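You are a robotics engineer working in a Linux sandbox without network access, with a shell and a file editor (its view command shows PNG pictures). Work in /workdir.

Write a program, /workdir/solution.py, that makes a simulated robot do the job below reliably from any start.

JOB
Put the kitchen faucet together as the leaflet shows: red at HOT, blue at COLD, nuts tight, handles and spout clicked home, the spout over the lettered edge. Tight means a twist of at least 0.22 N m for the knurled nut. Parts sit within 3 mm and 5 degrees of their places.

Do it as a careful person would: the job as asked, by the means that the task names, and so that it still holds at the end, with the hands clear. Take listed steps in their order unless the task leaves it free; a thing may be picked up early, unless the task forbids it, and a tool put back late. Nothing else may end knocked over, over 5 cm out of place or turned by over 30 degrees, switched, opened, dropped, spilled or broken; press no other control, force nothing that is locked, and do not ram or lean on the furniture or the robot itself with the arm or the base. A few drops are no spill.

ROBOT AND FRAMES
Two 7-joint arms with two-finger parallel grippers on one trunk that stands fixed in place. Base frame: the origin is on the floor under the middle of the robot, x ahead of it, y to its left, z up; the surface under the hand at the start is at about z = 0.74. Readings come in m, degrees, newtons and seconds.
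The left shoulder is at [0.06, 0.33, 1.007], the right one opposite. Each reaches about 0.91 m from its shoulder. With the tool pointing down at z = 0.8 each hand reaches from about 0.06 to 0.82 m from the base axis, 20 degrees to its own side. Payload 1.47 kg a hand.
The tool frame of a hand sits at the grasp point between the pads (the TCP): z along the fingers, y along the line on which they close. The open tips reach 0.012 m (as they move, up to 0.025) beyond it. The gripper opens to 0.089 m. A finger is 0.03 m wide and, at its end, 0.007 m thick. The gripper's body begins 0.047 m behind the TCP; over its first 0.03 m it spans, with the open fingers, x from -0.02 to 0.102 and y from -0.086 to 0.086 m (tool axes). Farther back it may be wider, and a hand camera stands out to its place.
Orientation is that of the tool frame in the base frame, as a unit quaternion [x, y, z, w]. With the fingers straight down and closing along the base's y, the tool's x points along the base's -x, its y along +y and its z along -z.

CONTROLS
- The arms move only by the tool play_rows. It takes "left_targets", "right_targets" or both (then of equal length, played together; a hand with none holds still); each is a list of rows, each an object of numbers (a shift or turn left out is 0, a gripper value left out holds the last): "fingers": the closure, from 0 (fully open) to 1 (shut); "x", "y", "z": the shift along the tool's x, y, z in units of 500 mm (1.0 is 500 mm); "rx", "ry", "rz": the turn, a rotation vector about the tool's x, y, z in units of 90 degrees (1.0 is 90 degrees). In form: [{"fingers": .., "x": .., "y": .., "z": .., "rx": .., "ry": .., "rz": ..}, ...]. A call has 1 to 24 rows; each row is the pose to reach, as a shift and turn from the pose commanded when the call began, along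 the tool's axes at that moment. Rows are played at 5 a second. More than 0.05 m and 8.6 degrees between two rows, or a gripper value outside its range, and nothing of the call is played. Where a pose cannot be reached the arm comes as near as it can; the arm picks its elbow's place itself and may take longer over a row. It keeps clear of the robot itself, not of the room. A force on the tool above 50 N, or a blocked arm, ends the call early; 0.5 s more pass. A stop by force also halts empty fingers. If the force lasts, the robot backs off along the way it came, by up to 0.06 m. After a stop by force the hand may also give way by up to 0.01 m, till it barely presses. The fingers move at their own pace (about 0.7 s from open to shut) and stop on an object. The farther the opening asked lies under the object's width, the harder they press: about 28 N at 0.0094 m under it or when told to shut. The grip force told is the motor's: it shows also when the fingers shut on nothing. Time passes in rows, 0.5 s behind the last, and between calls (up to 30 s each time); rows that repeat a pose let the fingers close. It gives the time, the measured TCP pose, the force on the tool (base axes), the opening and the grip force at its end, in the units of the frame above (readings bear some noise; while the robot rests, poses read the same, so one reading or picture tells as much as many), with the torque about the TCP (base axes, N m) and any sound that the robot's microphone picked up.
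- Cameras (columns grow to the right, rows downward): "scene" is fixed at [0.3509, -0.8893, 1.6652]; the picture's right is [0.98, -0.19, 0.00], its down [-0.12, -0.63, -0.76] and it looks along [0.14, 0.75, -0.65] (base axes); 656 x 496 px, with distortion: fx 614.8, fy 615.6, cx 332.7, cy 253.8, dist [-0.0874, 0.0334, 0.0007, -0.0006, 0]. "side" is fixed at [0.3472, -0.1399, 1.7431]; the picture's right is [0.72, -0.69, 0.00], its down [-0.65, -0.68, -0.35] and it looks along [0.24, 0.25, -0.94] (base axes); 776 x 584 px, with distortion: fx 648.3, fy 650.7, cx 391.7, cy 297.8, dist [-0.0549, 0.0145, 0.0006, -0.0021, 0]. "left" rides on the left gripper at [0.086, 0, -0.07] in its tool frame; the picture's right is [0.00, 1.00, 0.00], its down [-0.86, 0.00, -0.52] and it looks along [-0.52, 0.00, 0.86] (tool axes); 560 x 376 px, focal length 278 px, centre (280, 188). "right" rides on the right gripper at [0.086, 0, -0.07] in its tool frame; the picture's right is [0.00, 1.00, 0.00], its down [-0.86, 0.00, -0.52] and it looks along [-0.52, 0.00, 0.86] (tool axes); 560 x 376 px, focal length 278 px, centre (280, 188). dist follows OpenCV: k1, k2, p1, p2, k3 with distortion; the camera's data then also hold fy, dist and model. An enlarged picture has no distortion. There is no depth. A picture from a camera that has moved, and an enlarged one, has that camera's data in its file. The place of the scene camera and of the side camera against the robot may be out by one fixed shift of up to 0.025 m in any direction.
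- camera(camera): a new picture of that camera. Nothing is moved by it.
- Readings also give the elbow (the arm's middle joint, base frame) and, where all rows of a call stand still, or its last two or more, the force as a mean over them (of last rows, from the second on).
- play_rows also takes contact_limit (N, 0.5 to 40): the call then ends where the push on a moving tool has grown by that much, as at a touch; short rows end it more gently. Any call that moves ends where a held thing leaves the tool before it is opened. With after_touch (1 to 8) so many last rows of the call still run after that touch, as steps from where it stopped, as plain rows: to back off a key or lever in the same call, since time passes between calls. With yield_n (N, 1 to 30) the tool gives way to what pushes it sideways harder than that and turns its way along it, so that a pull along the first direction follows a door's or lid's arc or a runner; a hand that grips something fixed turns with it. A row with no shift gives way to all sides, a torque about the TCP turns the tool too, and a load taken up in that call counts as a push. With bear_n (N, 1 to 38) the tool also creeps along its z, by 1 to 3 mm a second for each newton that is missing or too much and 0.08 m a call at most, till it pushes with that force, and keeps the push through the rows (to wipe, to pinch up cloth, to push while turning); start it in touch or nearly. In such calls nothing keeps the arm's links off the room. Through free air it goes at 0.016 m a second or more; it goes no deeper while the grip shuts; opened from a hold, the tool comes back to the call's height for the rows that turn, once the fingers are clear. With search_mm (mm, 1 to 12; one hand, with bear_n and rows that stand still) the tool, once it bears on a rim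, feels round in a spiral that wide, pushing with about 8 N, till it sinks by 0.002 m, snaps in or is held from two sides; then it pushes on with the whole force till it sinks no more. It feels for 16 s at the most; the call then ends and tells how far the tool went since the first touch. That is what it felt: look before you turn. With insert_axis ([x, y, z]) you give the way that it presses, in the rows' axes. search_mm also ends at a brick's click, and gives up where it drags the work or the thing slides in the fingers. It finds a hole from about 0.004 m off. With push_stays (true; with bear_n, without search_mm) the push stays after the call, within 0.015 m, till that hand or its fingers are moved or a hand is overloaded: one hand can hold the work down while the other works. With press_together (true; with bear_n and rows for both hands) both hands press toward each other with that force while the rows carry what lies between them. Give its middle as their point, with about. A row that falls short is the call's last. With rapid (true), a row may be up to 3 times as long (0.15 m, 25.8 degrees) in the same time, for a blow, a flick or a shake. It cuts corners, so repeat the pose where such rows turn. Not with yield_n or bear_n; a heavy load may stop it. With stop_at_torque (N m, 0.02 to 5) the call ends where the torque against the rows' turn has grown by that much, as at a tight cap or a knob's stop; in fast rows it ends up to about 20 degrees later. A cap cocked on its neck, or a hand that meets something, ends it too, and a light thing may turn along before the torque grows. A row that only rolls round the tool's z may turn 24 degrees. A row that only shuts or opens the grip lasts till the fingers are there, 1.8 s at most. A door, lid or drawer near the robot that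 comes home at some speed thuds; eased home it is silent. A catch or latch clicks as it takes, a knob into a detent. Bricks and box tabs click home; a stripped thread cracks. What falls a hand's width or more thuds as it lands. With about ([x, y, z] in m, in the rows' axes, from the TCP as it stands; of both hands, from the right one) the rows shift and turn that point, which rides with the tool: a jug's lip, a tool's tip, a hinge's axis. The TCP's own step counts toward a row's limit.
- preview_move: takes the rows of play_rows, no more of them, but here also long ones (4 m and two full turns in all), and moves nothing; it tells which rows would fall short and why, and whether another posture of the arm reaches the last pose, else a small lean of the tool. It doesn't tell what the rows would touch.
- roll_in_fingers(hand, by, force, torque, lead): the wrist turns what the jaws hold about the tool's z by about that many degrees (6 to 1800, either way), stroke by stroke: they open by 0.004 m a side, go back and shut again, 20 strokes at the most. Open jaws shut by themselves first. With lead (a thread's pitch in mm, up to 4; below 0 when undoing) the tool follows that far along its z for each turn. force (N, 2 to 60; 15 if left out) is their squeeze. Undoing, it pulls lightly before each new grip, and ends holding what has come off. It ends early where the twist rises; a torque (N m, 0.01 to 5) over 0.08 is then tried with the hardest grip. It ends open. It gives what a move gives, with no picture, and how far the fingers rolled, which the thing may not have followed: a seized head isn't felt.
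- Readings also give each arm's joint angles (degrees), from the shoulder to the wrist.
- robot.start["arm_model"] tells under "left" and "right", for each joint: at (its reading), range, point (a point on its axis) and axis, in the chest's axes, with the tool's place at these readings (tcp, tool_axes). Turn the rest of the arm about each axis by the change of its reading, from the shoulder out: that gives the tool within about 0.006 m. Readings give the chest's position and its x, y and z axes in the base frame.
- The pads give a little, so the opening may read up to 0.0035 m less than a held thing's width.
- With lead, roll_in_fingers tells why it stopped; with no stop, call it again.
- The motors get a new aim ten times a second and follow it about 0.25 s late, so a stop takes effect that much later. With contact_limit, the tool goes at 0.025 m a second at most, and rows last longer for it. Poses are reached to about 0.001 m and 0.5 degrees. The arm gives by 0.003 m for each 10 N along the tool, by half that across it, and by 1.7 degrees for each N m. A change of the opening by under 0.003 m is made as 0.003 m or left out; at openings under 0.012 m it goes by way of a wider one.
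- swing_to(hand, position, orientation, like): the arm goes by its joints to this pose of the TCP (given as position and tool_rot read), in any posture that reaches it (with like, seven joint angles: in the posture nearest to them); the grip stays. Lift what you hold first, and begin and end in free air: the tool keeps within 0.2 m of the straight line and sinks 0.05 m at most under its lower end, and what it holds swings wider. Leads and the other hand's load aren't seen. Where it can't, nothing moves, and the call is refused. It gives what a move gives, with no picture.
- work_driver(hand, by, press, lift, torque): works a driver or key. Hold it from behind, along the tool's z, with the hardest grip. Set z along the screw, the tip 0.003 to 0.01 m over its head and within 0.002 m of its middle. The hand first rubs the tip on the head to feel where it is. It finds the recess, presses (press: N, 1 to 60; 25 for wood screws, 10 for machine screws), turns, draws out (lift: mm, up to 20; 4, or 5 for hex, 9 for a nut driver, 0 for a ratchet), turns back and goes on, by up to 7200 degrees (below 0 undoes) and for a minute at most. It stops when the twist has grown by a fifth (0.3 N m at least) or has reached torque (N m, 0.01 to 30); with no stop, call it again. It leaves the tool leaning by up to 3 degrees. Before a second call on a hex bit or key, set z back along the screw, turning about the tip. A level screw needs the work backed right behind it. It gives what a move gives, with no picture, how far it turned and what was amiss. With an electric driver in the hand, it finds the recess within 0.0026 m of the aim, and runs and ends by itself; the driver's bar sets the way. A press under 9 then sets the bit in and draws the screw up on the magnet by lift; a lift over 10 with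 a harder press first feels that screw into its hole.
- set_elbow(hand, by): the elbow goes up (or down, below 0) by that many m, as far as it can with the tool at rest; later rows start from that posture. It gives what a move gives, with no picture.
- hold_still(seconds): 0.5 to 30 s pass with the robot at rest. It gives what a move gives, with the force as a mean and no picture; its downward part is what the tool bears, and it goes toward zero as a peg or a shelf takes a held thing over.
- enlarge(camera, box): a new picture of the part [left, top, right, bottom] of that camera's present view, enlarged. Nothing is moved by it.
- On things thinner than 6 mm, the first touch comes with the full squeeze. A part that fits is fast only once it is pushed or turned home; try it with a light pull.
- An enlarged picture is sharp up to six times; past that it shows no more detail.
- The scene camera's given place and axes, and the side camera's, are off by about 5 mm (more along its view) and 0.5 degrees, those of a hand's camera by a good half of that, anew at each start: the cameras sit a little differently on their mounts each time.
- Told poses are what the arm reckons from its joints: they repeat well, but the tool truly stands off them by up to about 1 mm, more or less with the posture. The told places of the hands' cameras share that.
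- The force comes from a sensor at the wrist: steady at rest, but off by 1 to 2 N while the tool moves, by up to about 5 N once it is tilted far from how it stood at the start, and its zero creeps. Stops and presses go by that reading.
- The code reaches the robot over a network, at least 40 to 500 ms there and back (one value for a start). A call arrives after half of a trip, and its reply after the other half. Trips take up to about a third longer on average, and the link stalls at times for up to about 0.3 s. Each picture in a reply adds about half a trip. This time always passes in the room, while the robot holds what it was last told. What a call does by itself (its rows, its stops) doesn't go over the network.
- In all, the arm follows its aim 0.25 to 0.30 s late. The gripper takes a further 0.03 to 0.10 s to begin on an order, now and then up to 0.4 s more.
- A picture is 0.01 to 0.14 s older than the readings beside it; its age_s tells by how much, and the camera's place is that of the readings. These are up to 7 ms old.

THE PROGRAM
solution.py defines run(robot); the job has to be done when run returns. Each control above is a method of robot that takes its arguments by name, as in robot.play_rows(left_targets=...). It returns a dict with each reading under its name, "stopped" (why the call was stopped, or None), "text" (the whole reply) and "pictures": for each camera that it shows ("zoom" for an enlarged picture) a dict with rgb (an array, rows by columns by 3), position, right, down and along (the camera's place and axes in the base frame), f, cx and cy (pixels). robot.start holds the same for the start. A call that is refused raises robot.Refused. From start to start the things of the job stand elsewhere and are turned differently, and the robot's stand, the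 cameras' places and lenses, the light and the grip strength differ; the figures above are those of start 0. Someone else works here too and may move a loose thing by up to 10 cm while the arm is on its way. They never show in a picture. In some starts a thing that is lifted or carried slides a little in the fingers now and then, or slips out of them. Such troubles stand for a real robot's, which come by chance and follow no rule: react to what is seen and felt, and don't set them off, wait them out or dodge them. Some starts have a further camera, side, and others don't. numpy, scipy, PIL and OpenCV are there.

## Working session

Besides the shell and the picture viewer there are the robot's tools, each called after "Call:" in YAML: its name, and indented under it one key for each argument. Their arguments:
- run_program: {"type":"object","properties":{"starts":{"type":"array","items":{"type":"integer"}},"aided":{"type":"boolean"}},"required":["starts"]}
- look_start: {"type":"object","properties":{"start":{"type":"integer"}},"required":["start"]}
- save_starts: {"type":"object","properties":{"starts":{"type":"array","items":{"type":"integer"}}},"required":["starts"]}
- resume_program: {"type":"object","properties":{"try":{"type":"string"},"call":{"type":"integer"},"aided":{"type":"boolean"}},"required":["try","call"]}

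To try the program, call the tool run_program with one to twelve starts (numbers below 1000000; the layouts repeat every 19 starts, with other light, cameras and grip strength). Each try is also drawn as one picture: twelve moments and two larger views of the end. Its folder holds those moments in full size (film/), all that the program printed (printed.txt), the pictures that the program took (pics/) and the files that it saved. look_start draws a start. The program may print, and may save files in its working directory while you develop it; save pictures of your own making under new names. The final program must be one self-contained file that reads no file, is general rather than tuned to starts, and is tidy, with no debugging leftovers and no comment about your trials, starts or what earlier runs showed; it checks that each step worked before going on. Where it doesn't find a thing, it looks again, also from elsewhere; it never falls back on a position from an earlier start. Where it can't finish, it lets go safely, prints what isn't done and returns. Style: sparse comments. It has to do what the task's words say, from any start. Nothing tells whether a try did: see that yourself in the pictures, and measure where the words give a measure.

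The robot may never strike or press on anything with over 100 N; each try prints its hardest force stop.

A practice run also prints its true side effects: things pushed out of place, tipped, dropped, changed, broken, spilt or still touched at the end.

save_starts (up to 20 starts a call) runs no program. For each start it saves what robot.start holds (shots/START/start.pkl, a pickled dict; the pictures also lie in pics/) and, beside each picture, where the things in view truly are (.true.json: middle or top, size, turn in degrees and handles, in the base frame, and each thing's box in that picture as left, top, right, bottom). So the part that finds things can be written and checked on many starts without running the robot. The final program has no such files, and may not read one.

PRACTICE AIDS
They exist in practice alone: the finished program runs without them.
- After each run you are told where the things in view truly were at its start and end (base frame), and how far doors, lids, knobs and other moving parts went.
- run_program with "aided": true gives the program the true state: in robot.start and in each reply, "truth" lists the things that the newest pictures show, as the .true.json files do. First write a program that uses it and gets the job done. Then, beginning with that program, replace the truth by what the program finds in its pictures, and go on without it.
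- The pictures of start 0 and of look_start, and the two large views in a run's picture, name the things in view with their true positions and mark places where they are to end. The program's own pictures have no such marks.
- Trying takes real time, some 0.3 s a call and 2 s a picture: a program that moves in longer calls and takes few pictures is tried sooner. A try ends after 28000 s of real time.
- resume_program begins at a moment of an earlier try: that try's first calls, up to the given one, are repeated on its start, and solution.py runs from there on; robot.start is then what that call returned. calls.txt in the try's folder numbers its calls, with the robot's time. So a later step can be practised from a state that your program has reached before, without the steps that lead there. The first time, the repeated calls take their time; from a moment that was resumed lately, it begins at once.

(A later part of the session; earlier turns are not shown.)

```bash
cd /workdir; grep -v "register\|  push\|travel\|rolled" runs/025_start28/notes.txt | cut -c1-185 | sed -n '1,32p;/DONE cold handle/,$p' | head -130
```

```text
   take spout right 0.031 [0. 0. 0.] 31.227 43.247 [ 0.7  -0.35  0.74]
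  confirm#0 spout s=0.27 d=[-1.68 -0.33  0.  ] r=[-0.   -0.    0.27] yaw -98.8 tilt 72.0 | true-fit [ 1.91  0.53 -0.57] yaw 143.0 tilt 72
   gripped 0.020 0.019 28.2 [ 0.  -1.6  0.3]
  hold plain#1 spout s=0.22 d=[-2.05  0.99 -1.5 ] r=[0. 0. 0.] yaw 29.8 tilt 0.2 | true-fit [ 1.12 -0.89  1.68] yaw -61.0 tilt 2
  hold free#2 spout s=0.38 d=[-1.01 -0.   -1.08] r=[ 1.58  1.36 -0.6 ] yaw 29.2 tilt 2.0 | true-fit [0.09 0.1  1.26] yaw -61.0 tilt 2
    [right play_rows t=147 p=[ 667.7 -347.6  959.8]] stopped in row 2 (right hand): touch | 
   lowered 24.488 [-0.25 -0.12  0.38]
   searched 24.288 [ 2.04  3.52 25.29] [-2.32 -0.58  8.61]
  hold plain#2 spout s=0.15 d=[-3.52 -5.14 -0.85] r=[0. 0. 0.] yaw 30.2 tilt 0.1 | true-fit [1.17 4.79 2.91] yaw -62.0 tilt 2
  hold free#3 spout s=0.41 d=[-2.94 -0.84  1.58] r=[-1.47  1.62 -2.22] yaw 27.9 tilt 2.2 | true-fit [0.59 0.5  0.48] yaw -62.0 tilt 2
   lowered -1.628 [-0.25  0.11  1.86]
  review#3 spout s=0.30 d=[-2.79 -1.86 -1.89] r=[ 1.15 -1.99  0.25] yaw 30.2 tilt 2.3 | true-fit [1.06 0.45 0.57] yaw -60.0 tilt 2
  confirm#4 deck plate s=0.50 d=[ 0.18 -1.17  0.  ] r=[0.   0.   0.38] yaw 2.2 tilt 0.0 | true-fit [0.44 2.14 0.  ] yaw -88.0 tilt 0
  confirm#5 deck plate s=0.53 d=[ 5.7  -5.87  0.  ] r=[0.   0.   0.17] yaw 2.4 tilt 0.0 | true-fit [0.14 2.01 0.  ] yaw -88.0 tilt 0
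   TROUBLE the deck plate has shifted
   take deck plate right 0.066 [0. 0. 0.] 0.000 0.000 [ 0.65 -0.12  0.79]
  confirm#6 deck plate s=0.50 d=[-0.54  2.41  0.  ] r=[ 0.    0.   -0.36] yaw 2.0 tilt 0.0 | true-fit [ 0.68 -0.4   0.  ] yaw -88.0 tilt 0
   gripped 0.054 0.054 28.3 [ 0.1  0.4 -0.1]
    [right play_rows t=253 p=[ 522.7 -100.1  805.2]] stopped in row 6 (right hand): the held thing left the tool | 
   TROUBLE the deck plate slipped out of the fingers
  search#7 deck plate s=0.00 d=[0. 0. 0.] r=[0. 0. 0.] yaw 2.2 tilt 0.2 | true-fit [  2.52   0.45 -40.16] yaw -87.0 tilt 0
  in place#8 deck plate s=0.36 d=[  2.1   -0.49 -40.87] r=[0.35 1.66 0.93] yaw 3.1 tilt 1.7 | true-fit [0.41 0.93 0.71] yaw -87.0 tilt 0
  found#8 deck plate s=0.00 d=[0. 0. 0.] r=[0. 0. 0.] yaw 3.1 tilt 1.7 | true-fit [0.41 0.93 0.71] yaw -87.0 tilt 0
   TROUBLE the deck plate cannot be gripped as it lies
  search#8 deck plate s=0.00 d=[0. 0. 0.] r=[0. 0. 0.] yaw 3.1 tilt 1.7 | true-fit [0.41 0.93 0.71] yaw -87.0 tilt 0
  in place#9 deck plate s=0.35 d=[-0.24  0.06  0.12] r=[-0.4   0.68 -0.05] yaw 3.0 tilt 2.3 | true-fit [0.65 0.87 0.59] yaw -87.0 tilt 0
  found#9 deck plate s=0.00 d=[0. 0. 0.] r=[0. 0. 0.] yaw 3.0 tilt 2.3 | true-fit [0.65 0.87 0.59] yaw -87.0 tilt 0
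   TROUBLE the deck plate cannot be gripped as it lies
  search#9 deck plate s=0.00 d=[0. 0. 0.] r=[0. 0. 0.] yaw 3.0 tilt 2.3 | true-fit [0.65 0.87 0.59] yaw -87.0 tilt 0
  in place#10 deck plate s=0.37 d=[ 0.59 -0.08  0.57] r=[ 0.05 -2.38  0.05] yaw 3.1 tilt 0.2 | true-fit [0.06 0.95 0.01] yaw -87.0 tilt 0
  found#10 deck plate s=0.00 d=[0. 0. 0.] r=[0. 0. 0.] yaw 3.1 tilt 0.2 | true-fit [0.06 0.95 0.01] yaw -87.0 tilt 0
  confirm#10 deck plate s=0.52 d=[ 0.13 -0.94  0.  ] r=[-0.   -0.    0.28] yaw 3.4 tilt 0.2 | true-fit [-0.06  1.89  0.01] yaw -87.0 tilt 0
   DONE cold handle 1290.300
   take collar right 0.063 [0. 0. 0.] 0.000 0.000 [ 0.65 -0.12  0.81]
  confirm#35 collar s=0.46 d=[0.   0.32 0.  ] r=[0. 0. 0.] yaw 9.2 tilt 0.0 | true-fit [ 0.95 -0.    0.25] yaw -95.0 tilt 0
   gripped 0.040 0.041 27.9 [0.  0.  0.3]
  hold plain#36 collar s=0.42 d=[ 0.05 -0.07  0.37] r=[0. 0. 0.] yaw 14.9 tilt 0.2 | true-fit [ 0.14  0.51 -0.23] yaw -90.0 tilt 0
  hold free#37 collar s=0.42 d=[ 0.14 -0.2   0.34] r=[-0.57 -0.36 -0.1 ] yaw 14.8 tilt 0.8 | true-fit [ 0.05  0.63 -0.19] yaw -90.0 tilt 0
    [right play_rows t=1345 p=[ 650.2 -120.4  835.1]] stopped in row 5 (right hand): touch | 
   lowered 0.473 [-0.03 -0.51  1.04]
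  review#37 collar s=0.19 d=[ 2.33 -1.53 -5.93] r=[10.17 11.46  0.47] yaw 16.3 tilt 15.3 | true-fit [-1.61  2.49  6.18] yaw -90.0 tilt 0
   take collar right 0.053 [0. 0. 0.] 0.926 15.000 [ 0.65 -0.12  0.81]
  confirm#38 collar s=0.13 d=[-6.63  1.54  0.  ] r=[ 0.   0.  73.8] yaw 90.1 tilt 15.3 | true-fit [5.02 0.95 6.18] yaw -90.0 tilt 0
   TROUBLE the collar has shifted
   take collar right 0.053 [0. 0. 0.] 0.926 15.000 [ 0.65 -0.12  0.81]
  confirm#39 collar s=0.21 d=[0.71 1.72 0.  ] r=[ -0.    -0.   -57.68] yaw 32.4 tilt 15.3 | true-fit [ 4.3  -0.77  6.18] yaw -90.0 tilt 0
   TROUBLE the collar has shifted
   take collar right 0.053 [0. 0. 0.] 0.926 15.000 [ 0.65 -0.12  0.81]
  confirm#40 collar s=0.20 d=[ 0.   -3.01  0.  ] r=[ 0.    0.   59.62] yaw 92.0 tilt 15.3 | true-fit [4.3  2.24 6.18] yaw -90.0 tilt 0
   TROUBLE the collar has shifted
   take collar right 0.053 [0. 0. 0.] 0.926 15.000 [ 0.65 -0.12  0.81]
  confirm#41 collar s=0.23 d=[-0.31  2.93  0.  ] r=[ -0.    -0.   -59.06] yaw 33.0 tilt 15.3 | true-fit [ 4.61 -0.69  6.18] yaw -90.0 tilt 0
   TROUBLE the collar has shifted
   take collar right 0.053 [0. 0. 0.] 0.926 15.000 [ 0.65 -0.12  0.81]
  confirm#42 collar s=0.23 d=[ 0.55 -3.03  0.  ] r=[ 0.    0.   63.77] yaw 96.7 tilt 15.3 | true-fit [4.06 2.34 6.18] yaw -90.0 tilt 0
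   TROUBLE the collar has shifted
   take collar right 0.053 [0. 0. 0.] 0.926 15.000 [ 0.65 -0.12  0.81]
  confirm#43 collar s=0.26 d=[-0.72  2.59  0.  ] r=[ -0.    -0.   -59.04] yaw 37.7 tilt 15.3 | true-fit [ 4.77 -0.25  6.18] yaw -90.0 tilt 0
   TROUBLE the collar has shifted
   take collar right 0.053 [0. 0. 0.] 0.926 15.000 [ 0.65 -0.12  0.81]
  confirm#44 collar s=0.21 d=[ 1.11 -2.75  0.  ] r=[ 0.    0.   63.31] yaw 101.0 tilt 15.3 | true-fit [3.67 2.5  6.18] yaw -90.0 tilt 0
   TROUBLE the collar has shifted
   take collar right 0.053 [0. 0. 0.] 0.926 15.000 [ 0.65 -0.12  0.81]
  confirm#45 collar s=0.20 d=[-1.21  2.66  0.  ] r=[ -0.    -0.   -62.85] yaw 38.2 tilt 15.3 | true-fit [ 4.87 -0.16  6.18] yaw -90.0 tilt 0
   TROUBLE the collar has shifted
   take collar right 0.053 [0. 0. 0.] 0.926 15.000 [ 0.65 -0.12  0.81]
  confirm#46 collar s=0.19 d=[ 1.1  -2.82  0.  ] r=[ 0.    0.   67.47] yaw 105.6 tilt 15.3 | true-fit [3.77 2.67 6.18] yaw -90.0 tilt 0
   TROUBLE the collar has shifted
   take collar right 0.053 [0. 0. 0.] 0.926 15.000 [ 0.65 -0.12  0.81]
  confirm#47 collar s=0.25 d=[-0.05 -2.02  0.  ] r=[-0.    0.    3.17] yaw 108.8 tilt 15.3 | true-fit [3.82 4.69 6.18] yaw -90.0 tilt 0
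   gripped 0.040 0.041 27.6 [-0.8 -0.1  0.7]
  hold plain#48 collar s=0.04 d=[2.14 0.86 3.22] r=[0. 0. 0.] yaw 105.0 tilt 0.3 | true-fit [0.82 2.5  3.61] yaw -91.0 tilt 16
  hold free#49 collar s=0.36 d=[2.12 4.02 6.4 ] r=[ 15.58 -11.16   0.08] yaw 106.6 tilt 19.3 | true-fit [ 0.83 -0.66  0.43] yaw -91.0 tilt 16
    [right play_rows t=1530 p=[ 645.8 -124.1  835.7]] stopped in row 5 (right hand): touch | 
   lowered 0.026 [0.54 0.34 0.66]
  review#49 collar s=0.10 d=[-0.45 -3.72 -4.62] r=[ 9.92 -4.39  0.55] yaw 105.9 tilt 10.8 | true-fit [1.17 3.67 4.87] yaw -89.0 tilt 0
   TROUBLE the collar is not where it was put
  search#50 collar s=0.00 d=[0. 0. 0.] r=[0. 0. 0.] yaw 104.8 tilt 0.0 | true-fit [ 0.71 -0.05  0.25] yaw -89.0 tilt 0
  overlook#50 collar s=0.00 d=[0. 0. 0.] r=[0. 0. 0.] yaw 104.8 tilt 0.0 | true-fit [ 0.71 -0.05  0.25] yaw -89.0 tilt 0
  found#51 collar s=0.00 d=[0. 0. 0.] r=[0. 0. 0.] yaw 149.4 tilt 0.3 | true-fit [0.78 0.65 0.3 ] yaw -89.0 tilt 0
   DONE collar 1659.800
   take spout right 0.040 [0. 0. 0.] 30.668 30.000 [ 0.65 -0.12  0.8 ]
  confirm#51 spout s=0.20 d=[ 1.9  -3.01  0.  ] r=[-0.    0.    4.14] yaw 34.3 tilt 2.3 | true-fit [ 0.16 -0.54 -0.43] yaw -56.0 tilt 3
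   gripped 0.018 0.018 27.8 [-0.7  2.2  1.7]
  hold plain#52 spout s=0.28 d=[ 0.07 -0.59  0.25] r=[0. 0. 0.] yaw -0.3 tilt 0.3 | true-fit [0.46 0.02 0.18] yaw -91.0 tilt 1
  hold free#53 spout s=0.38 d=[  6.25 -13.11  -3.67] r=[2.05 1.12 5.48] yaw 5.2 tilt 2.6 | true-fit [-5.72 12.54  4.11] yaw -91.0 tilt 1
    [right play_rows t=1771 p=[ 642.7 -103.8  898.2]] stopped in row 2 (right hand): touch | 
   lowered 22.771 [ 0.24  0.19 -0.05]
    [right play_rows t=1787 p=[ 646.9 -109.5  871.5]] stopped in row 3 (right hand): it sank and bears again, or is held from two sides | 
   searched -4.329 [ 3.8  -5.41 -3.33] [-0.39 -0.48  2.48]
  square#53 spout s=0.11 d=[-3.47  9.21  4.17] r=[ 1.62  0.36 -5.69] yaw -5.6 tilt 0.0 | true-fit [-1.    3.55 -0.32] yaw -96.0 tilt 2
    [right play_rows t=1829 p=[ 647.5 -111.   869.2]]  | snap
  review#53 spout s=0.26 d=[ 0.48  4.61 -0.3 ] r=[-0.26 -0.69 -5.87] yaw -6.0 tilt 0.7 | true-fit [0.73 0.27 0.98] yaw -96.0 tilt 0
   take spout right 0.040 [0. 0. 0.] 0.734 0.000 [ 0.65 -0.12  0.8 ]
  confirm#54 spout s=0.26 d=[-0.17  1.05  0.  ] r=[ 0.   -0.   -0.78] yaw -6.7 tilt 0.7 | true-fit [ 0.9  -0.78  0.98] yaw -96.0 tilt 0
    [right play_rows t=1879 p=[ 649.4 -119.6  940.4]] stopped in row 7 (right hand): touch | 
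   TROUBLE the spout could not be reached
  search#55 spout s=0.00 d=[0. 0. 0.] r=[0. 0. 0.] yaw -6.7 tilt 0.7 | true-fit [ 0.9  -0.78  0.98] yaw -96.0 tilt 0
  in place#56 spout s=0.28 d=[ 0.18 -1.06 -0.45] r=[0.33 0.89 1.01] yaw -5.7 tilt 0.2 | true-fit [0.72 0.27 1.43] yaw -96.0 tilt 0
  found#56 spout s=0.00 d=[0. 0. 0.] r=[0. 0. 0.] yaw -5.7 tilt 0.2 | true-fit [0.72 0.27 1.43] yaw -96.0 tilt 0
   take spout right 0.040 [0. 0. 0.] 0.222 0.000 [ 0.65 -0.12  0.8 ]
  confirm#56 spout s=0.15 d=[-16.43   1.59   0.  ] r=[-0.  0.  5.] yaw -0.7 tilt 0.2 | true-fit [17.15 -1.32  1.43] yaw -96.0 tilt 0
   TROUBLE the spout has shifted
   take spout right 0.040 [0. 0. 0.] 0.222 0.000 [ 0.65 -0.12  0.8 ]
  confirm#57 spout s=0.14 d=[ 9.15 -0.94  0.  ] r=[ 0.   -0.   -6.31] yaw -7.0 tilt 0.2 | true-fit [ 8.   -0.38  1.43] yaw -96.0 tilt 0
   TROUBLE the spout has shifted
   take spout right 0.040 [0. 0. 0.] 0.222 0.000 [ 0.65 -0.12  0.8 ]
  confirm#58 spout s=0.18 d=[-6.22  0.75  0.  ] r=[-0.   -0.    6.53] yaw -0.5 tilt 0.2 | true-fit [14.22 -1.12  1.43] yaw -96.0 tilt 0
   TROUBLE the spout has shifted
   take spout right 0.040 [0. 0. 0.] 0.222 0.000 [ 0.65 -0.12  0.8 ]
  confirm#59 spout s=0.12 d=[3.06 1.49 0.  ] r=[ 0.   -0.    2.81] yaw 2.3 tilt 0.2 | true-fit [11.16 -2.61  1.43] yaw -96.0 tilt 0
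    [right play_rows t=1976 p=[ 639.7 -110.9  947.8]] stopped in row 6 (right hand): touch | 
   TROUBLE the spout could not be reached
  search#60 spout s=0.00 d=[0. 0. 0.] r=[0. 0. 0.] yaw 2.3 tilt 0.2 | true-fit [11.16 -2.61  1.43] yaw -96.0 tilt 0
  in place#61 spout s=0.27 d=[10.38 -2.91 -0.05] r=[-0.11 -0.47 -8.08] yaw -5.8 tilt 0.3 | true-fit [0.78 0.3  1.48] yaw -96.0 tilt 0
  found#61 spout s=0.00 d=[0. 0. 0.] r=[0. 0. 0.] yaw -5.8 tilt 0.3 | true-fit [0.78 0.3  1.48] yaw -96.0 tilt 0
   take spout right 0.041 [0. 0. 0.] 0.267 0.000 [ 0.65 -0.12  0.8 ]
  confirm#61 spout s=0.30 d=[-1.01  1.49  0.  ] r=[ 0.   -0.   -1.35] yaw -7.1 tilt 0.3 | true-fit [ 1.79 -1.19  1.48] yaw -96.0 tilt 0
   gripped 0.018 0.019 28.4 [-0.2  0.6  1.1]
    [right play_rows t=2056 p=[ 645.3 -120.1  958.2]] stopped in row 3 (right hand): touch | 
   TROUBLE the spout is caught on something
  search#62 spout s=0.00 d=[0. 0. 0.] r=[0. 0. 0.] yaw -7.1 tilt 0.1 | true-fit [ 1.86 -1.21  3.02] yaw -96.0 tilt 0
  in place#63 spout s=0.29 d=[ 1.32 -1.29  1.71] r=[ 0.05 -0.03  1.24] yaw -5.9 tilt 0.1 | true-fit [0.54 0.08 1.31] yaw -96.0 tilt 0
  found#63 spout s=0.00 d=[0. 0. 0.] r=[0. 0. 0.] yaw -5.9 tilt 0.1 | true-fit [0.54 0.08 1.31] yaw -96.0 tilt 0
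   take spout right 0.041 [0. 0. 0.] 0.091 0.000 [ 0.65 -0.12  0.8 ]
  confirm#63 spout s=0.12 d=[-11.39   0.83   0.  ] r=[-0.    0.    1.02] yaw -4.9 tilt 0.1 | true-fit [11.93 -0.74  1.31] yaw -96.0 tilt 0
   TROUBLE the spout has shifted
   take spout right 0.041 [0. 0. 0.] 0.091 0.000 [ 0.65 -0.12  0.8 ]
  confirm#64 spout s=0.09 d=[-0.56  0.3   0.  ] r=[0.   0.   1.03] yaw -3.8 tilt 0.1 | true-fit [12.5  -1.05  1.31] yaw -96.0 tilt 0
   gripped 0.018 0.019 28.0 [-2.6 -3.3  2.2]
```

```bash
cd /workdir && ls && wc -l src/*.py && cat build.sh devnote.py && cat src/a_geometry.py src/b_arm.py
```

```text
__pycache__
ba0.py
build.sh
cal0.pkl
cal2_0.pkl
cal2_10.pkl
cal_0.pkl
cal_10.pkl
dev.py
devnote.py
exp.py
fing.pkl
loader.py
meas.py
mont.py
mounts.pkl
o1.txt
o2.txt
par.sh
pics
runs
shots
sl.py
solution.py
sp_0.pkl
sp_10.pkl
spout0.pkl
src
start0
survey_collect.py
t1.py
t10.py
t11.py
t12.py
t13.py
t14.py
t15.py
t16.py
t17.py
t18.py
t19.py
t2.py
t20.py
t21.py
t22.py
t23.py
t3.py
t4.py
t5.py
t6.py
t7.py
t8.py
t9.py
t_kin.py
v
xl.py
xlib.py
  109 src/a_geometry.py
  221 src/b_arm.py
  194 src/c_shapes.py
  386 src/d_vision.py
  201 src/e_parts.py
  249 src/f_bench.py
  178 src/g_plan.py
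  406 src/h_job.py
 1944 total
#!/bin/bash
# dev build: sources + notes
cat src/*.py devnote.py $1 > solution.py
python -c "import ast;ast.parse(open('solution.py').read())"
# dev only: prints notes, compares fits with the truth, keeps the views
import pickle as _pk, time as _tm
np.set_printoptions(precision=2,suppress=True,linewidth=200)
_D=dict(job=None,n=0,truth={})
_F=open('notes.txt','w')
def _p(*a,**k): print(*a,file=_F,flush=True)
_init=Job.__init__
def _i(self,robot):
    _D['job']=self;_init(self,robot)
Job.__init__=_i
_call=Arm.call
def _c(self,control,**k):
    load,self.load=self.load,None
    r=_call(self,control,**k)
    self.load=load
    if r.get('truth'): _D['truth']=r['truth']
    st=r.get('stopped')
    if r.get('heard') or (st and control!='roll_in_fingers'): _p('    [%s %s t=%.0f p=%s] %s | %s'%(self.name,control,r['clock'],self.pose[:3,3]/MM,(st or '').split('; the comm')[0].replace('the force on the tool changed by as much as was asked','touch')[:110],r.get('heard') or ''))
    if load: self.check_hold(st or '')
    return r
Arm.call=_c
def note(*a):
    if len(a)==5 and isinstance(a[1],Part):
        tag,p,pose,su,views=a
        if pose is None: pose=np.eye(4)
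        prior=pose if p.pose is None else p.pose
        key={'hot handle':'red cap','cold handle':'blue cap','hot nut':'nut','cold nut':'nut','spout':'faucet spout'}.get(p.name,p.name)
        c=carry(pose,p.shape.middle);t=[t for t in _D['truth'] if key in t['name']]
        tr=''
        if t:
            t=min(t,key=lambda t:np.linalg.norm(c-t['centre']));tr='| true-fit %s yaw %s tilt %s'%((t['centre']-c)/MM,t.get('yaw'),t.get('tilt'))
        _p('  %s#%d %s s=%.2f d=%s r=%s yaw %.1f tilt %.1f %s'%(tag,_D['n'],p.name,su,(c-carry(prior,p.shape.middle))/MM,turn_of(pose@inverse(prior)),heading(pose[:,0]),angle_between(pose[:3,2],EZ),tr))
        if views:
            J=_D['job'];V=[]
            for v in views:
                w=dict(v.__dict__);w['levels']={};w['free']=v.free.astype(np.float16);V.append(w)
            _pk.dump(dict(tag=tag,name=p.name,prior=p.pose,pose=pose,views=V,poses=[q.pose for q in J.parts],lost=[q.lost for q in J.parts],fixed=[(x.low,x.high,y) for x,y in J.fixed],done=[q.done for q in J.parts],body=J.body,holder=J.holder,hands=[(x.pose,x.width) for x in J.arms],truth=_D['truth']),open('n%03d.pkl'%_D['n'],'wb'))
            _D['n']+=1
    else:
        _p('  ',*[('%.3f'%x if isinstance(x,float) else x) for x in a])
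"""Puts the kitchen faucet together: deck plate, cartridges, nuts, handles, collar, spout."""
from collections import namedtuple
from functools import lru_cache
from itertools import combinations, product

import cv2
import numpy as np
from scipy.optimize import least_squares
from scipy.spatial import ConvexHull
from scipy.spatial.distance import cdist
from scipy.spatial.transform import Rotation

MM = 0.001
TABLE = 0.74
EX, EY, EZ = np.eye(3)
RANDOM = np.random.default_rng(0)


class Trouble(Exception):
    """A step did not work; it may be tried again."""


class Blocked(Exception):
    """An arm has met something on a way that was thought to be free."""


class Hopeless(Exception):
    """The job cannot go on."""


# ---------------------------------------------------------------- geometry

def unit(v):
    v = np.asarray(v, float)
    return v / np.maximum(np.linalg.norm(v, axis=-1, keepdims=True), 1e-12)


def turn(vector):
    """Rotation matrix of a rotation vector in degrees."""
    return cv2.Rodrigues(np.radians(np.asarray(vector, float)))[0]


def turn_of(matrix):
    return Rotation.from_matrix(matrix[..., :3, :3]).as_rotvec(degrees=True)


def frame(position=(0, 0, 0), rotation=None):
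    pose = np.eye(4)
    pose[:3, 3] = position
    if rotation is not None:
        pose[:3, :3] = rotation
    return pose


def spun(vector):
    return frame(rotation=turn(vector))


def inverse(pose):
    return frame(-pose[:3, :3].T @ pose[:3, 3], pose[:3, :3].T)


def carry(pose, points):
    return np.asarray(points) @ pose[:3, :3].T + pose[:3, 3]


def shifted(pose, by):
    return frame(pose[:3, 3] + by, pose[:3, :3])


def backed(pose, by):
    return shifted(pose, -by * pose[:3, 2])


def angle_between(a, b):
    return float(np.degrees(np.arccos(np.clip(unit(a) @ unit(b), -1, 1))))


def aligning(a, b):
    """The least rotation that takes direction a to direction b."""
    axis = np.cross(a, b)
    if np.linalg.norm(axis) < 1e-9:
        axis = np.cross(a, EX if abs(unit(a)[0]) < 0.9 else EY)
    return turn(unit(axis) * angle_between(a, b))


def gap(a, b):
    """Distance and angle between two poses."""
    return (float(np.linalg.norm(a[:3, 3] - b[:3, 3])),
            float(np.linalg.norm(turn_of(a[:3, :3].T @ b[:3, :3]))))


def straight(start, goal, step):
    """Poses on the straight way, the start left out."""
    length, angle = gap(start, goal)
    swing = turn_of(goal[:3, :3] @ start[:3, :3].T)
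    return [frame(start[:3, 3] + share * (goal[:3, 3] - start[:3, 3]), turn(swing * share) @ start[:3, :3])
            for share in np.linspace(0, 1, int(max(length / step, angle / 5)) + 2)[1:]]


def heading(v):
    return float(np.degrees(np.arctan2(v[1], v[0])))


def hand_axes(yaw, pitch=0.0):
    """Fingers down, pitched so that they point to the heading yaw; the camera trails."""
    return turn(EZ * yaw) @ turn(-EY * pitch) @ np.diag([-1.0, 1.0, -1.0])


# ---------------------------------------------------------------- arms

OPEN = 0.0887
SIDES = {"left": 1.0, "right": -1.0}
CAMERA = frame((0.086, 0, -0.07), np.array([[0, -0.857, -0.515], [1, 0, 0], [0, -0.515, 0.857]]))


def tip_reach(width):
    """How far the fingertips stand beyond the TCP at an opening."""
    link = 0.0355 - (OPEN - width) / 2
    return float(np.sqrt(0.055 ** 2 - link ** 2) - 0.030)


def chain(a, b, radius, count=4):
    return [(*point, radius) for point in np.linspace(a, b, count)]


@lru_cache(maxsize=None)
def gripper_balls(millimetres):
    """Balls (x, y, z, radius) that fill the gripper at an opening, in the tool's frame."""
    half, tip = millimetres / 2, tip_reach(millimetres * MM) / MM
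    elbow = (0, 44 + 0.72 * half, -40 - 0.014 * half ** 2)
    side = [(x, half + 3.2, tip - z, 3.2) for x in np.linspace(-12.3, 12.3, 6) for z in (3.2, 8, 13, 18, 24, 30, 36)]
    side += [(x, half + y, tip - 0.5, 0.5) for x in (-15, 15) for y in (0.5, 6)]
    side += [(x, half + 9.5, tip - z, 4) for x in (-5, 0, 5) for z in range(12, 40, 5)]
    side += chain((0, half + 11, tip - 44), elbow, 11) + chain(elbow, (0, 40, -95), 11)[1:]
    side += chain((0, half + 7, tip - 48), (0, 14, -54), 7)
    side += [(x, y, z, 16) for x in (-6, 16) for y in (11, 34) for z in (-64, -88)] + [(3, 18, -125, 35)]
    middle = [(-42, 0, -100, 24), (91, 0, -81, 24), (0, 0, -165, 40), (0, 0, -205, 42)]
    middle += chain((38, 0, -120), (80, 0, -90), 11)
    return np.vstack([side, np.array(side) * (1, -1, 1, 1), middle]) * MM


def hand_balls(pose, width):
    balls = gripper_balls(round(min(width, OPEN) / MM))
    return np.c_[carry(pose, balls[:, :3]), balls[:, 3]]


class Arm:
    """One arm: its kinematics, readings and moves. Its load is a part, `held` that part's pose in the hand."""

    def __init__(self, robot, readings, name):
        self.robot, self.readings, self.name, self.side = robot, readings, name, SIDES[name]
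        model = readings["arm_model"][name]
        chest = frame(readings["chest position"], np.array(readings["chest axes"]).T)
        self.points = carry(chest, model["point"])
        self.axes = unit(model["axis"]) @ chest[:3, :3].T
        self.zero = np.array(model["at"])
        self.limits = np.array(model["range"])
        self.home = chest @ frame(model["tcp"], np.array(model["tool_axes"]).T)
        self.shoulder = self.points[0]
        self.aim = self.pose
        self.mount = np.eye(4)
        self.snaps = 0
        self.load = self.held = self.gripped = None

    def read(self, what):
        return np.array(self.readings[f"{self.name}_{what}"], float)

    @property
    def pose(self):
        return frame(self.read("position"), Rotation.from_quat(self.read("tool_rot")).as_matrix())

    @property
    def width(self):
        return max(float(self.read("width")), 0.0)

    def forward(self, joints):
        pose, points, axes = np.eye(4), [], []
        for point, axis, angle in zip(self.points, self.axes, joints - self.zero):
            points.append(carry(pose, point))
            axes.append(pose[:3, :3] @ axis)
            rotation = turn(axis * angle)
            pose = pose @ frame(point - rotation @ point, rotation)
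        return pose @ self.home, np.array(points), np.array(axes)

    def link_balls(self, joints):
        points = self.forward(joints)[1]
        return np.array(chain(points[3], points[4], 0.055, 6) + chain(points[4], points[6], 0.048, 3)[1:])

    def balls(self):
        return np.vstack([hand_balls(self.pose, self.width), self.link_balls(self.read("joint angles"))])

    def solve(self, pose, margin=0.0):
        """Joint angles with the elbow up for a pose, or None; margin is spare reach."""
        wrist = pose[:3, 3] - 0.247 * pose[:3, 2] - self.shoulder
        if not 0.2 < np.linalg.norm(wrist) < 0.725 - margin:
            return None
        joints = np.array([-self.side * heading(wrist), 25, 0, 80, 0, 70, 0], float)
        moving = [0, 1, 3, 4, 5, 6]
        now, _, axes = self.forward(joints)
        joints[6] = turn_of(pose[:3, :3] @ (aligning(now[:3, 2], pose[:3, 2]) @ now[:3, :3]).T) \
            @ pose[:3, 2] * np.sign(axes[6] @ now[:3, 2])
        for _ in range(40):
            now, points, axes = self.forward(joints)
            error = np.r_[pose[:3, 3] - now[:3, 3],
                          0.3 * cv2.Rodrigues(pose[:3, :3] @ now[:3, :3].T)[0].ravel()]
            if np.linalg.norm(error) < 0.05 * MM:
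                joints[[4, 6]] = (joints[[4, 6]] + 180) % 360 - 180
                inside = np.all((joints > self.limits[:, 0] + 1 + 400 * margin)
                                & (joints < self.limits[:, 1] - 1 - 400 * margin))
                spare = 0.647 - np.linalg.norm(points[4] - self.shoulder)
                return joints if inside and spare > margin else None
            jacobian = np.hstack([np.cross(axes, now[:3, 3] - points), 0.3 * axes])[moving].T
            step = np.degrees(np.linalg.solve(jacobian.T @ jacobian + 2e-5 * np.eye(6),
                                              jacobian.T @ error))
            joints[moving] += step * min(1.0, 20 / np.abs(step).max())
            joints[3] = max(joints[3], 27)
        return None

    def within_reach(self, pose):
        """The pose, drawn toward the shoulder as far as it takes to reach it."""
        for _ in range(25):
            if self.solve(pose, 0.005) is not None:
                break
            pose = shifted(pose, unit((self.shoulder - pose[:3, 3]) * (1, 1, 0)) * 0.01)
        return pose

    def sweep(self, way, step):
        """Joint angles along a list of postures, a step or its like in angle apart."""
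        postures = []
        for start, goal in zip(way, way[1:]):
            poses = [self.forward(joints)[0] for joints in np.linspace(start, goal, 7)]
            length, angle = np.max([gap(a, b) for a, b in zip(poses, poses[1:])], axis=0) * 6
            postures += list(np.linspace(start, goal, int(max(length, angle / 200) / step) + 2)[1:])
        return postures

    def call(self, control, **arguments):
        reply = getattr(self.robot, control)(**arguments)
        self.readings.update(reply)
        self.snaps += "snap" in str(reply.get("heard"))
        if self.load:
            self.check_hold(reply.get("stopped") or "")
        return reply

    def check_hold(self, stopped):
        part, before, self.gripped = self.load, self.gripped, self.width
        part.pose = self.pose @ self.held
        if "left the tool" in stopped or self.width < 0.003:
            self.load, part.lost = None, True
            raise Trouble(f"the {part.name} slipped out of the fingers")
        if abs(self.width - before) > 0.004:
            raise Trouble(f"the {part.name} has turned in the fingers")

    def play(self, poses, width=None, **options):
        """Plays poses as rows; returns why the call was stopped, if it was."""
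        rows = []
        for pose in poses:
            step = inverse(self.aim) @ pose
            values = np.r_[step[:3, 3] / 0.5, turn_of(step) / 90]
            rows.append(dict(zip(("x", "y", "z", "rx", "ry", "rz"), map(float, values))))
            if width is not None:
                rows[-1]["fingers"] = float(np.clip(1 - width / OPEN, 0, 1))
        stopped = self.call("play_rows", **{self.name + "_targets": rows}, **options)["stopped"]
        self.aim = poses[-1]
        if stopped or "bear_n" in options:
            self.settle()
        return stopped

    def follow(self, poses, width=None, **options):
        """Goes through the poses and comes to rest; later moves count from where the hand truly is."""
        poses = poses + poses[-1:] * 2
        for first in range(0, len(poses) - 2, 21):
            stopped = self.play(poses[first:first + (23 if len(poses) - first < 24 else 21)], width, **options)
            if stopped:
                return stopped
        self.aim = self.pose
        return None

    def move(self, goal, touch=None):
        """A straight move, which ends at a touch of that many newtons."""
        return self.follow(straight(self.aim, goal, 0.012), **({"contact_limit": touch} if touch else {}))

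    def reach(self, goal, touch=None):
        """A straight move that makes up for what the hand fell short."""
        for _ in range(3):
            stopped = self.move(goal, touch)
            if stopped or gap(self.pose, goal)[0] < 0.5 * MM and gap(self.pose, goal)[1] < 0.4:
                return stopped
        return None

    def swing(self, goal):
        """Goes by the joints, which restores the posture with the elbow up."""
        quaternion = Rotation.from_matrix(goal[:3, :3]).as_quat()
        self.call("swing_to", hand=self.name, position=goal[:3, 3].tolist(),
                  orientation=quaternion.tolist(), like=self.solve(goal).tolist())
        self.settle()

    def settle(self):
        self.call("hold_still", seconds=0.5)
        self.aim = self.pose

    def grip(self, width):
        self.play([self.aim], width)
        self.settle()

    def push(self, by, limit, zero, home=None):
        """Goes down (up, if `by` is negative) in steps, steering against the arm's give.

        It ends after that way, at the limit of force, at a snap, or once it bears hard below the
        height `home`. The force is counted from `zero`. Returns how far it went.
        """
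        line, snaps, way = self.pose, self.snaps, np.sign(by)
        height, sliding = line[2, 3], 0.0
        for _ in range(60):
            force, before, height = self.read("mean force") - zero, height, self.pose[2, 3]
            sliding = force[2] if before - height > 0.002 else sliding
            note("  push", (self.pose[:3, 3] - line[:3, 3]) / MM, force, self.read("torque"), self.snaps - snaps)
            if way * force[2] > limit or way * (line[2, 3] - height) > abs(by) or self.snaps > snaps:
                break
            if home and height < home and force[2] > sliding + 9:
                break
            line = shifted(line, force * (0.1 * MM, 0.1 * MM, 0))
            step = 0.8 * (line - self.pose)[:3, 3] * (1, 1, 0) - way * 0.003 * EZ
            rotation = turn(0.8 * turn_of(line[:3, :3] @ self.pose[:3, :3].T)) @ self.aim[:3, :3]
            if self.play([frame(self.aim[:3, 3] + step, rotation)] * 3):
                break
        self.move(self.pose)
        return abs(line[2, 3] - self.pose[2, 3])
```

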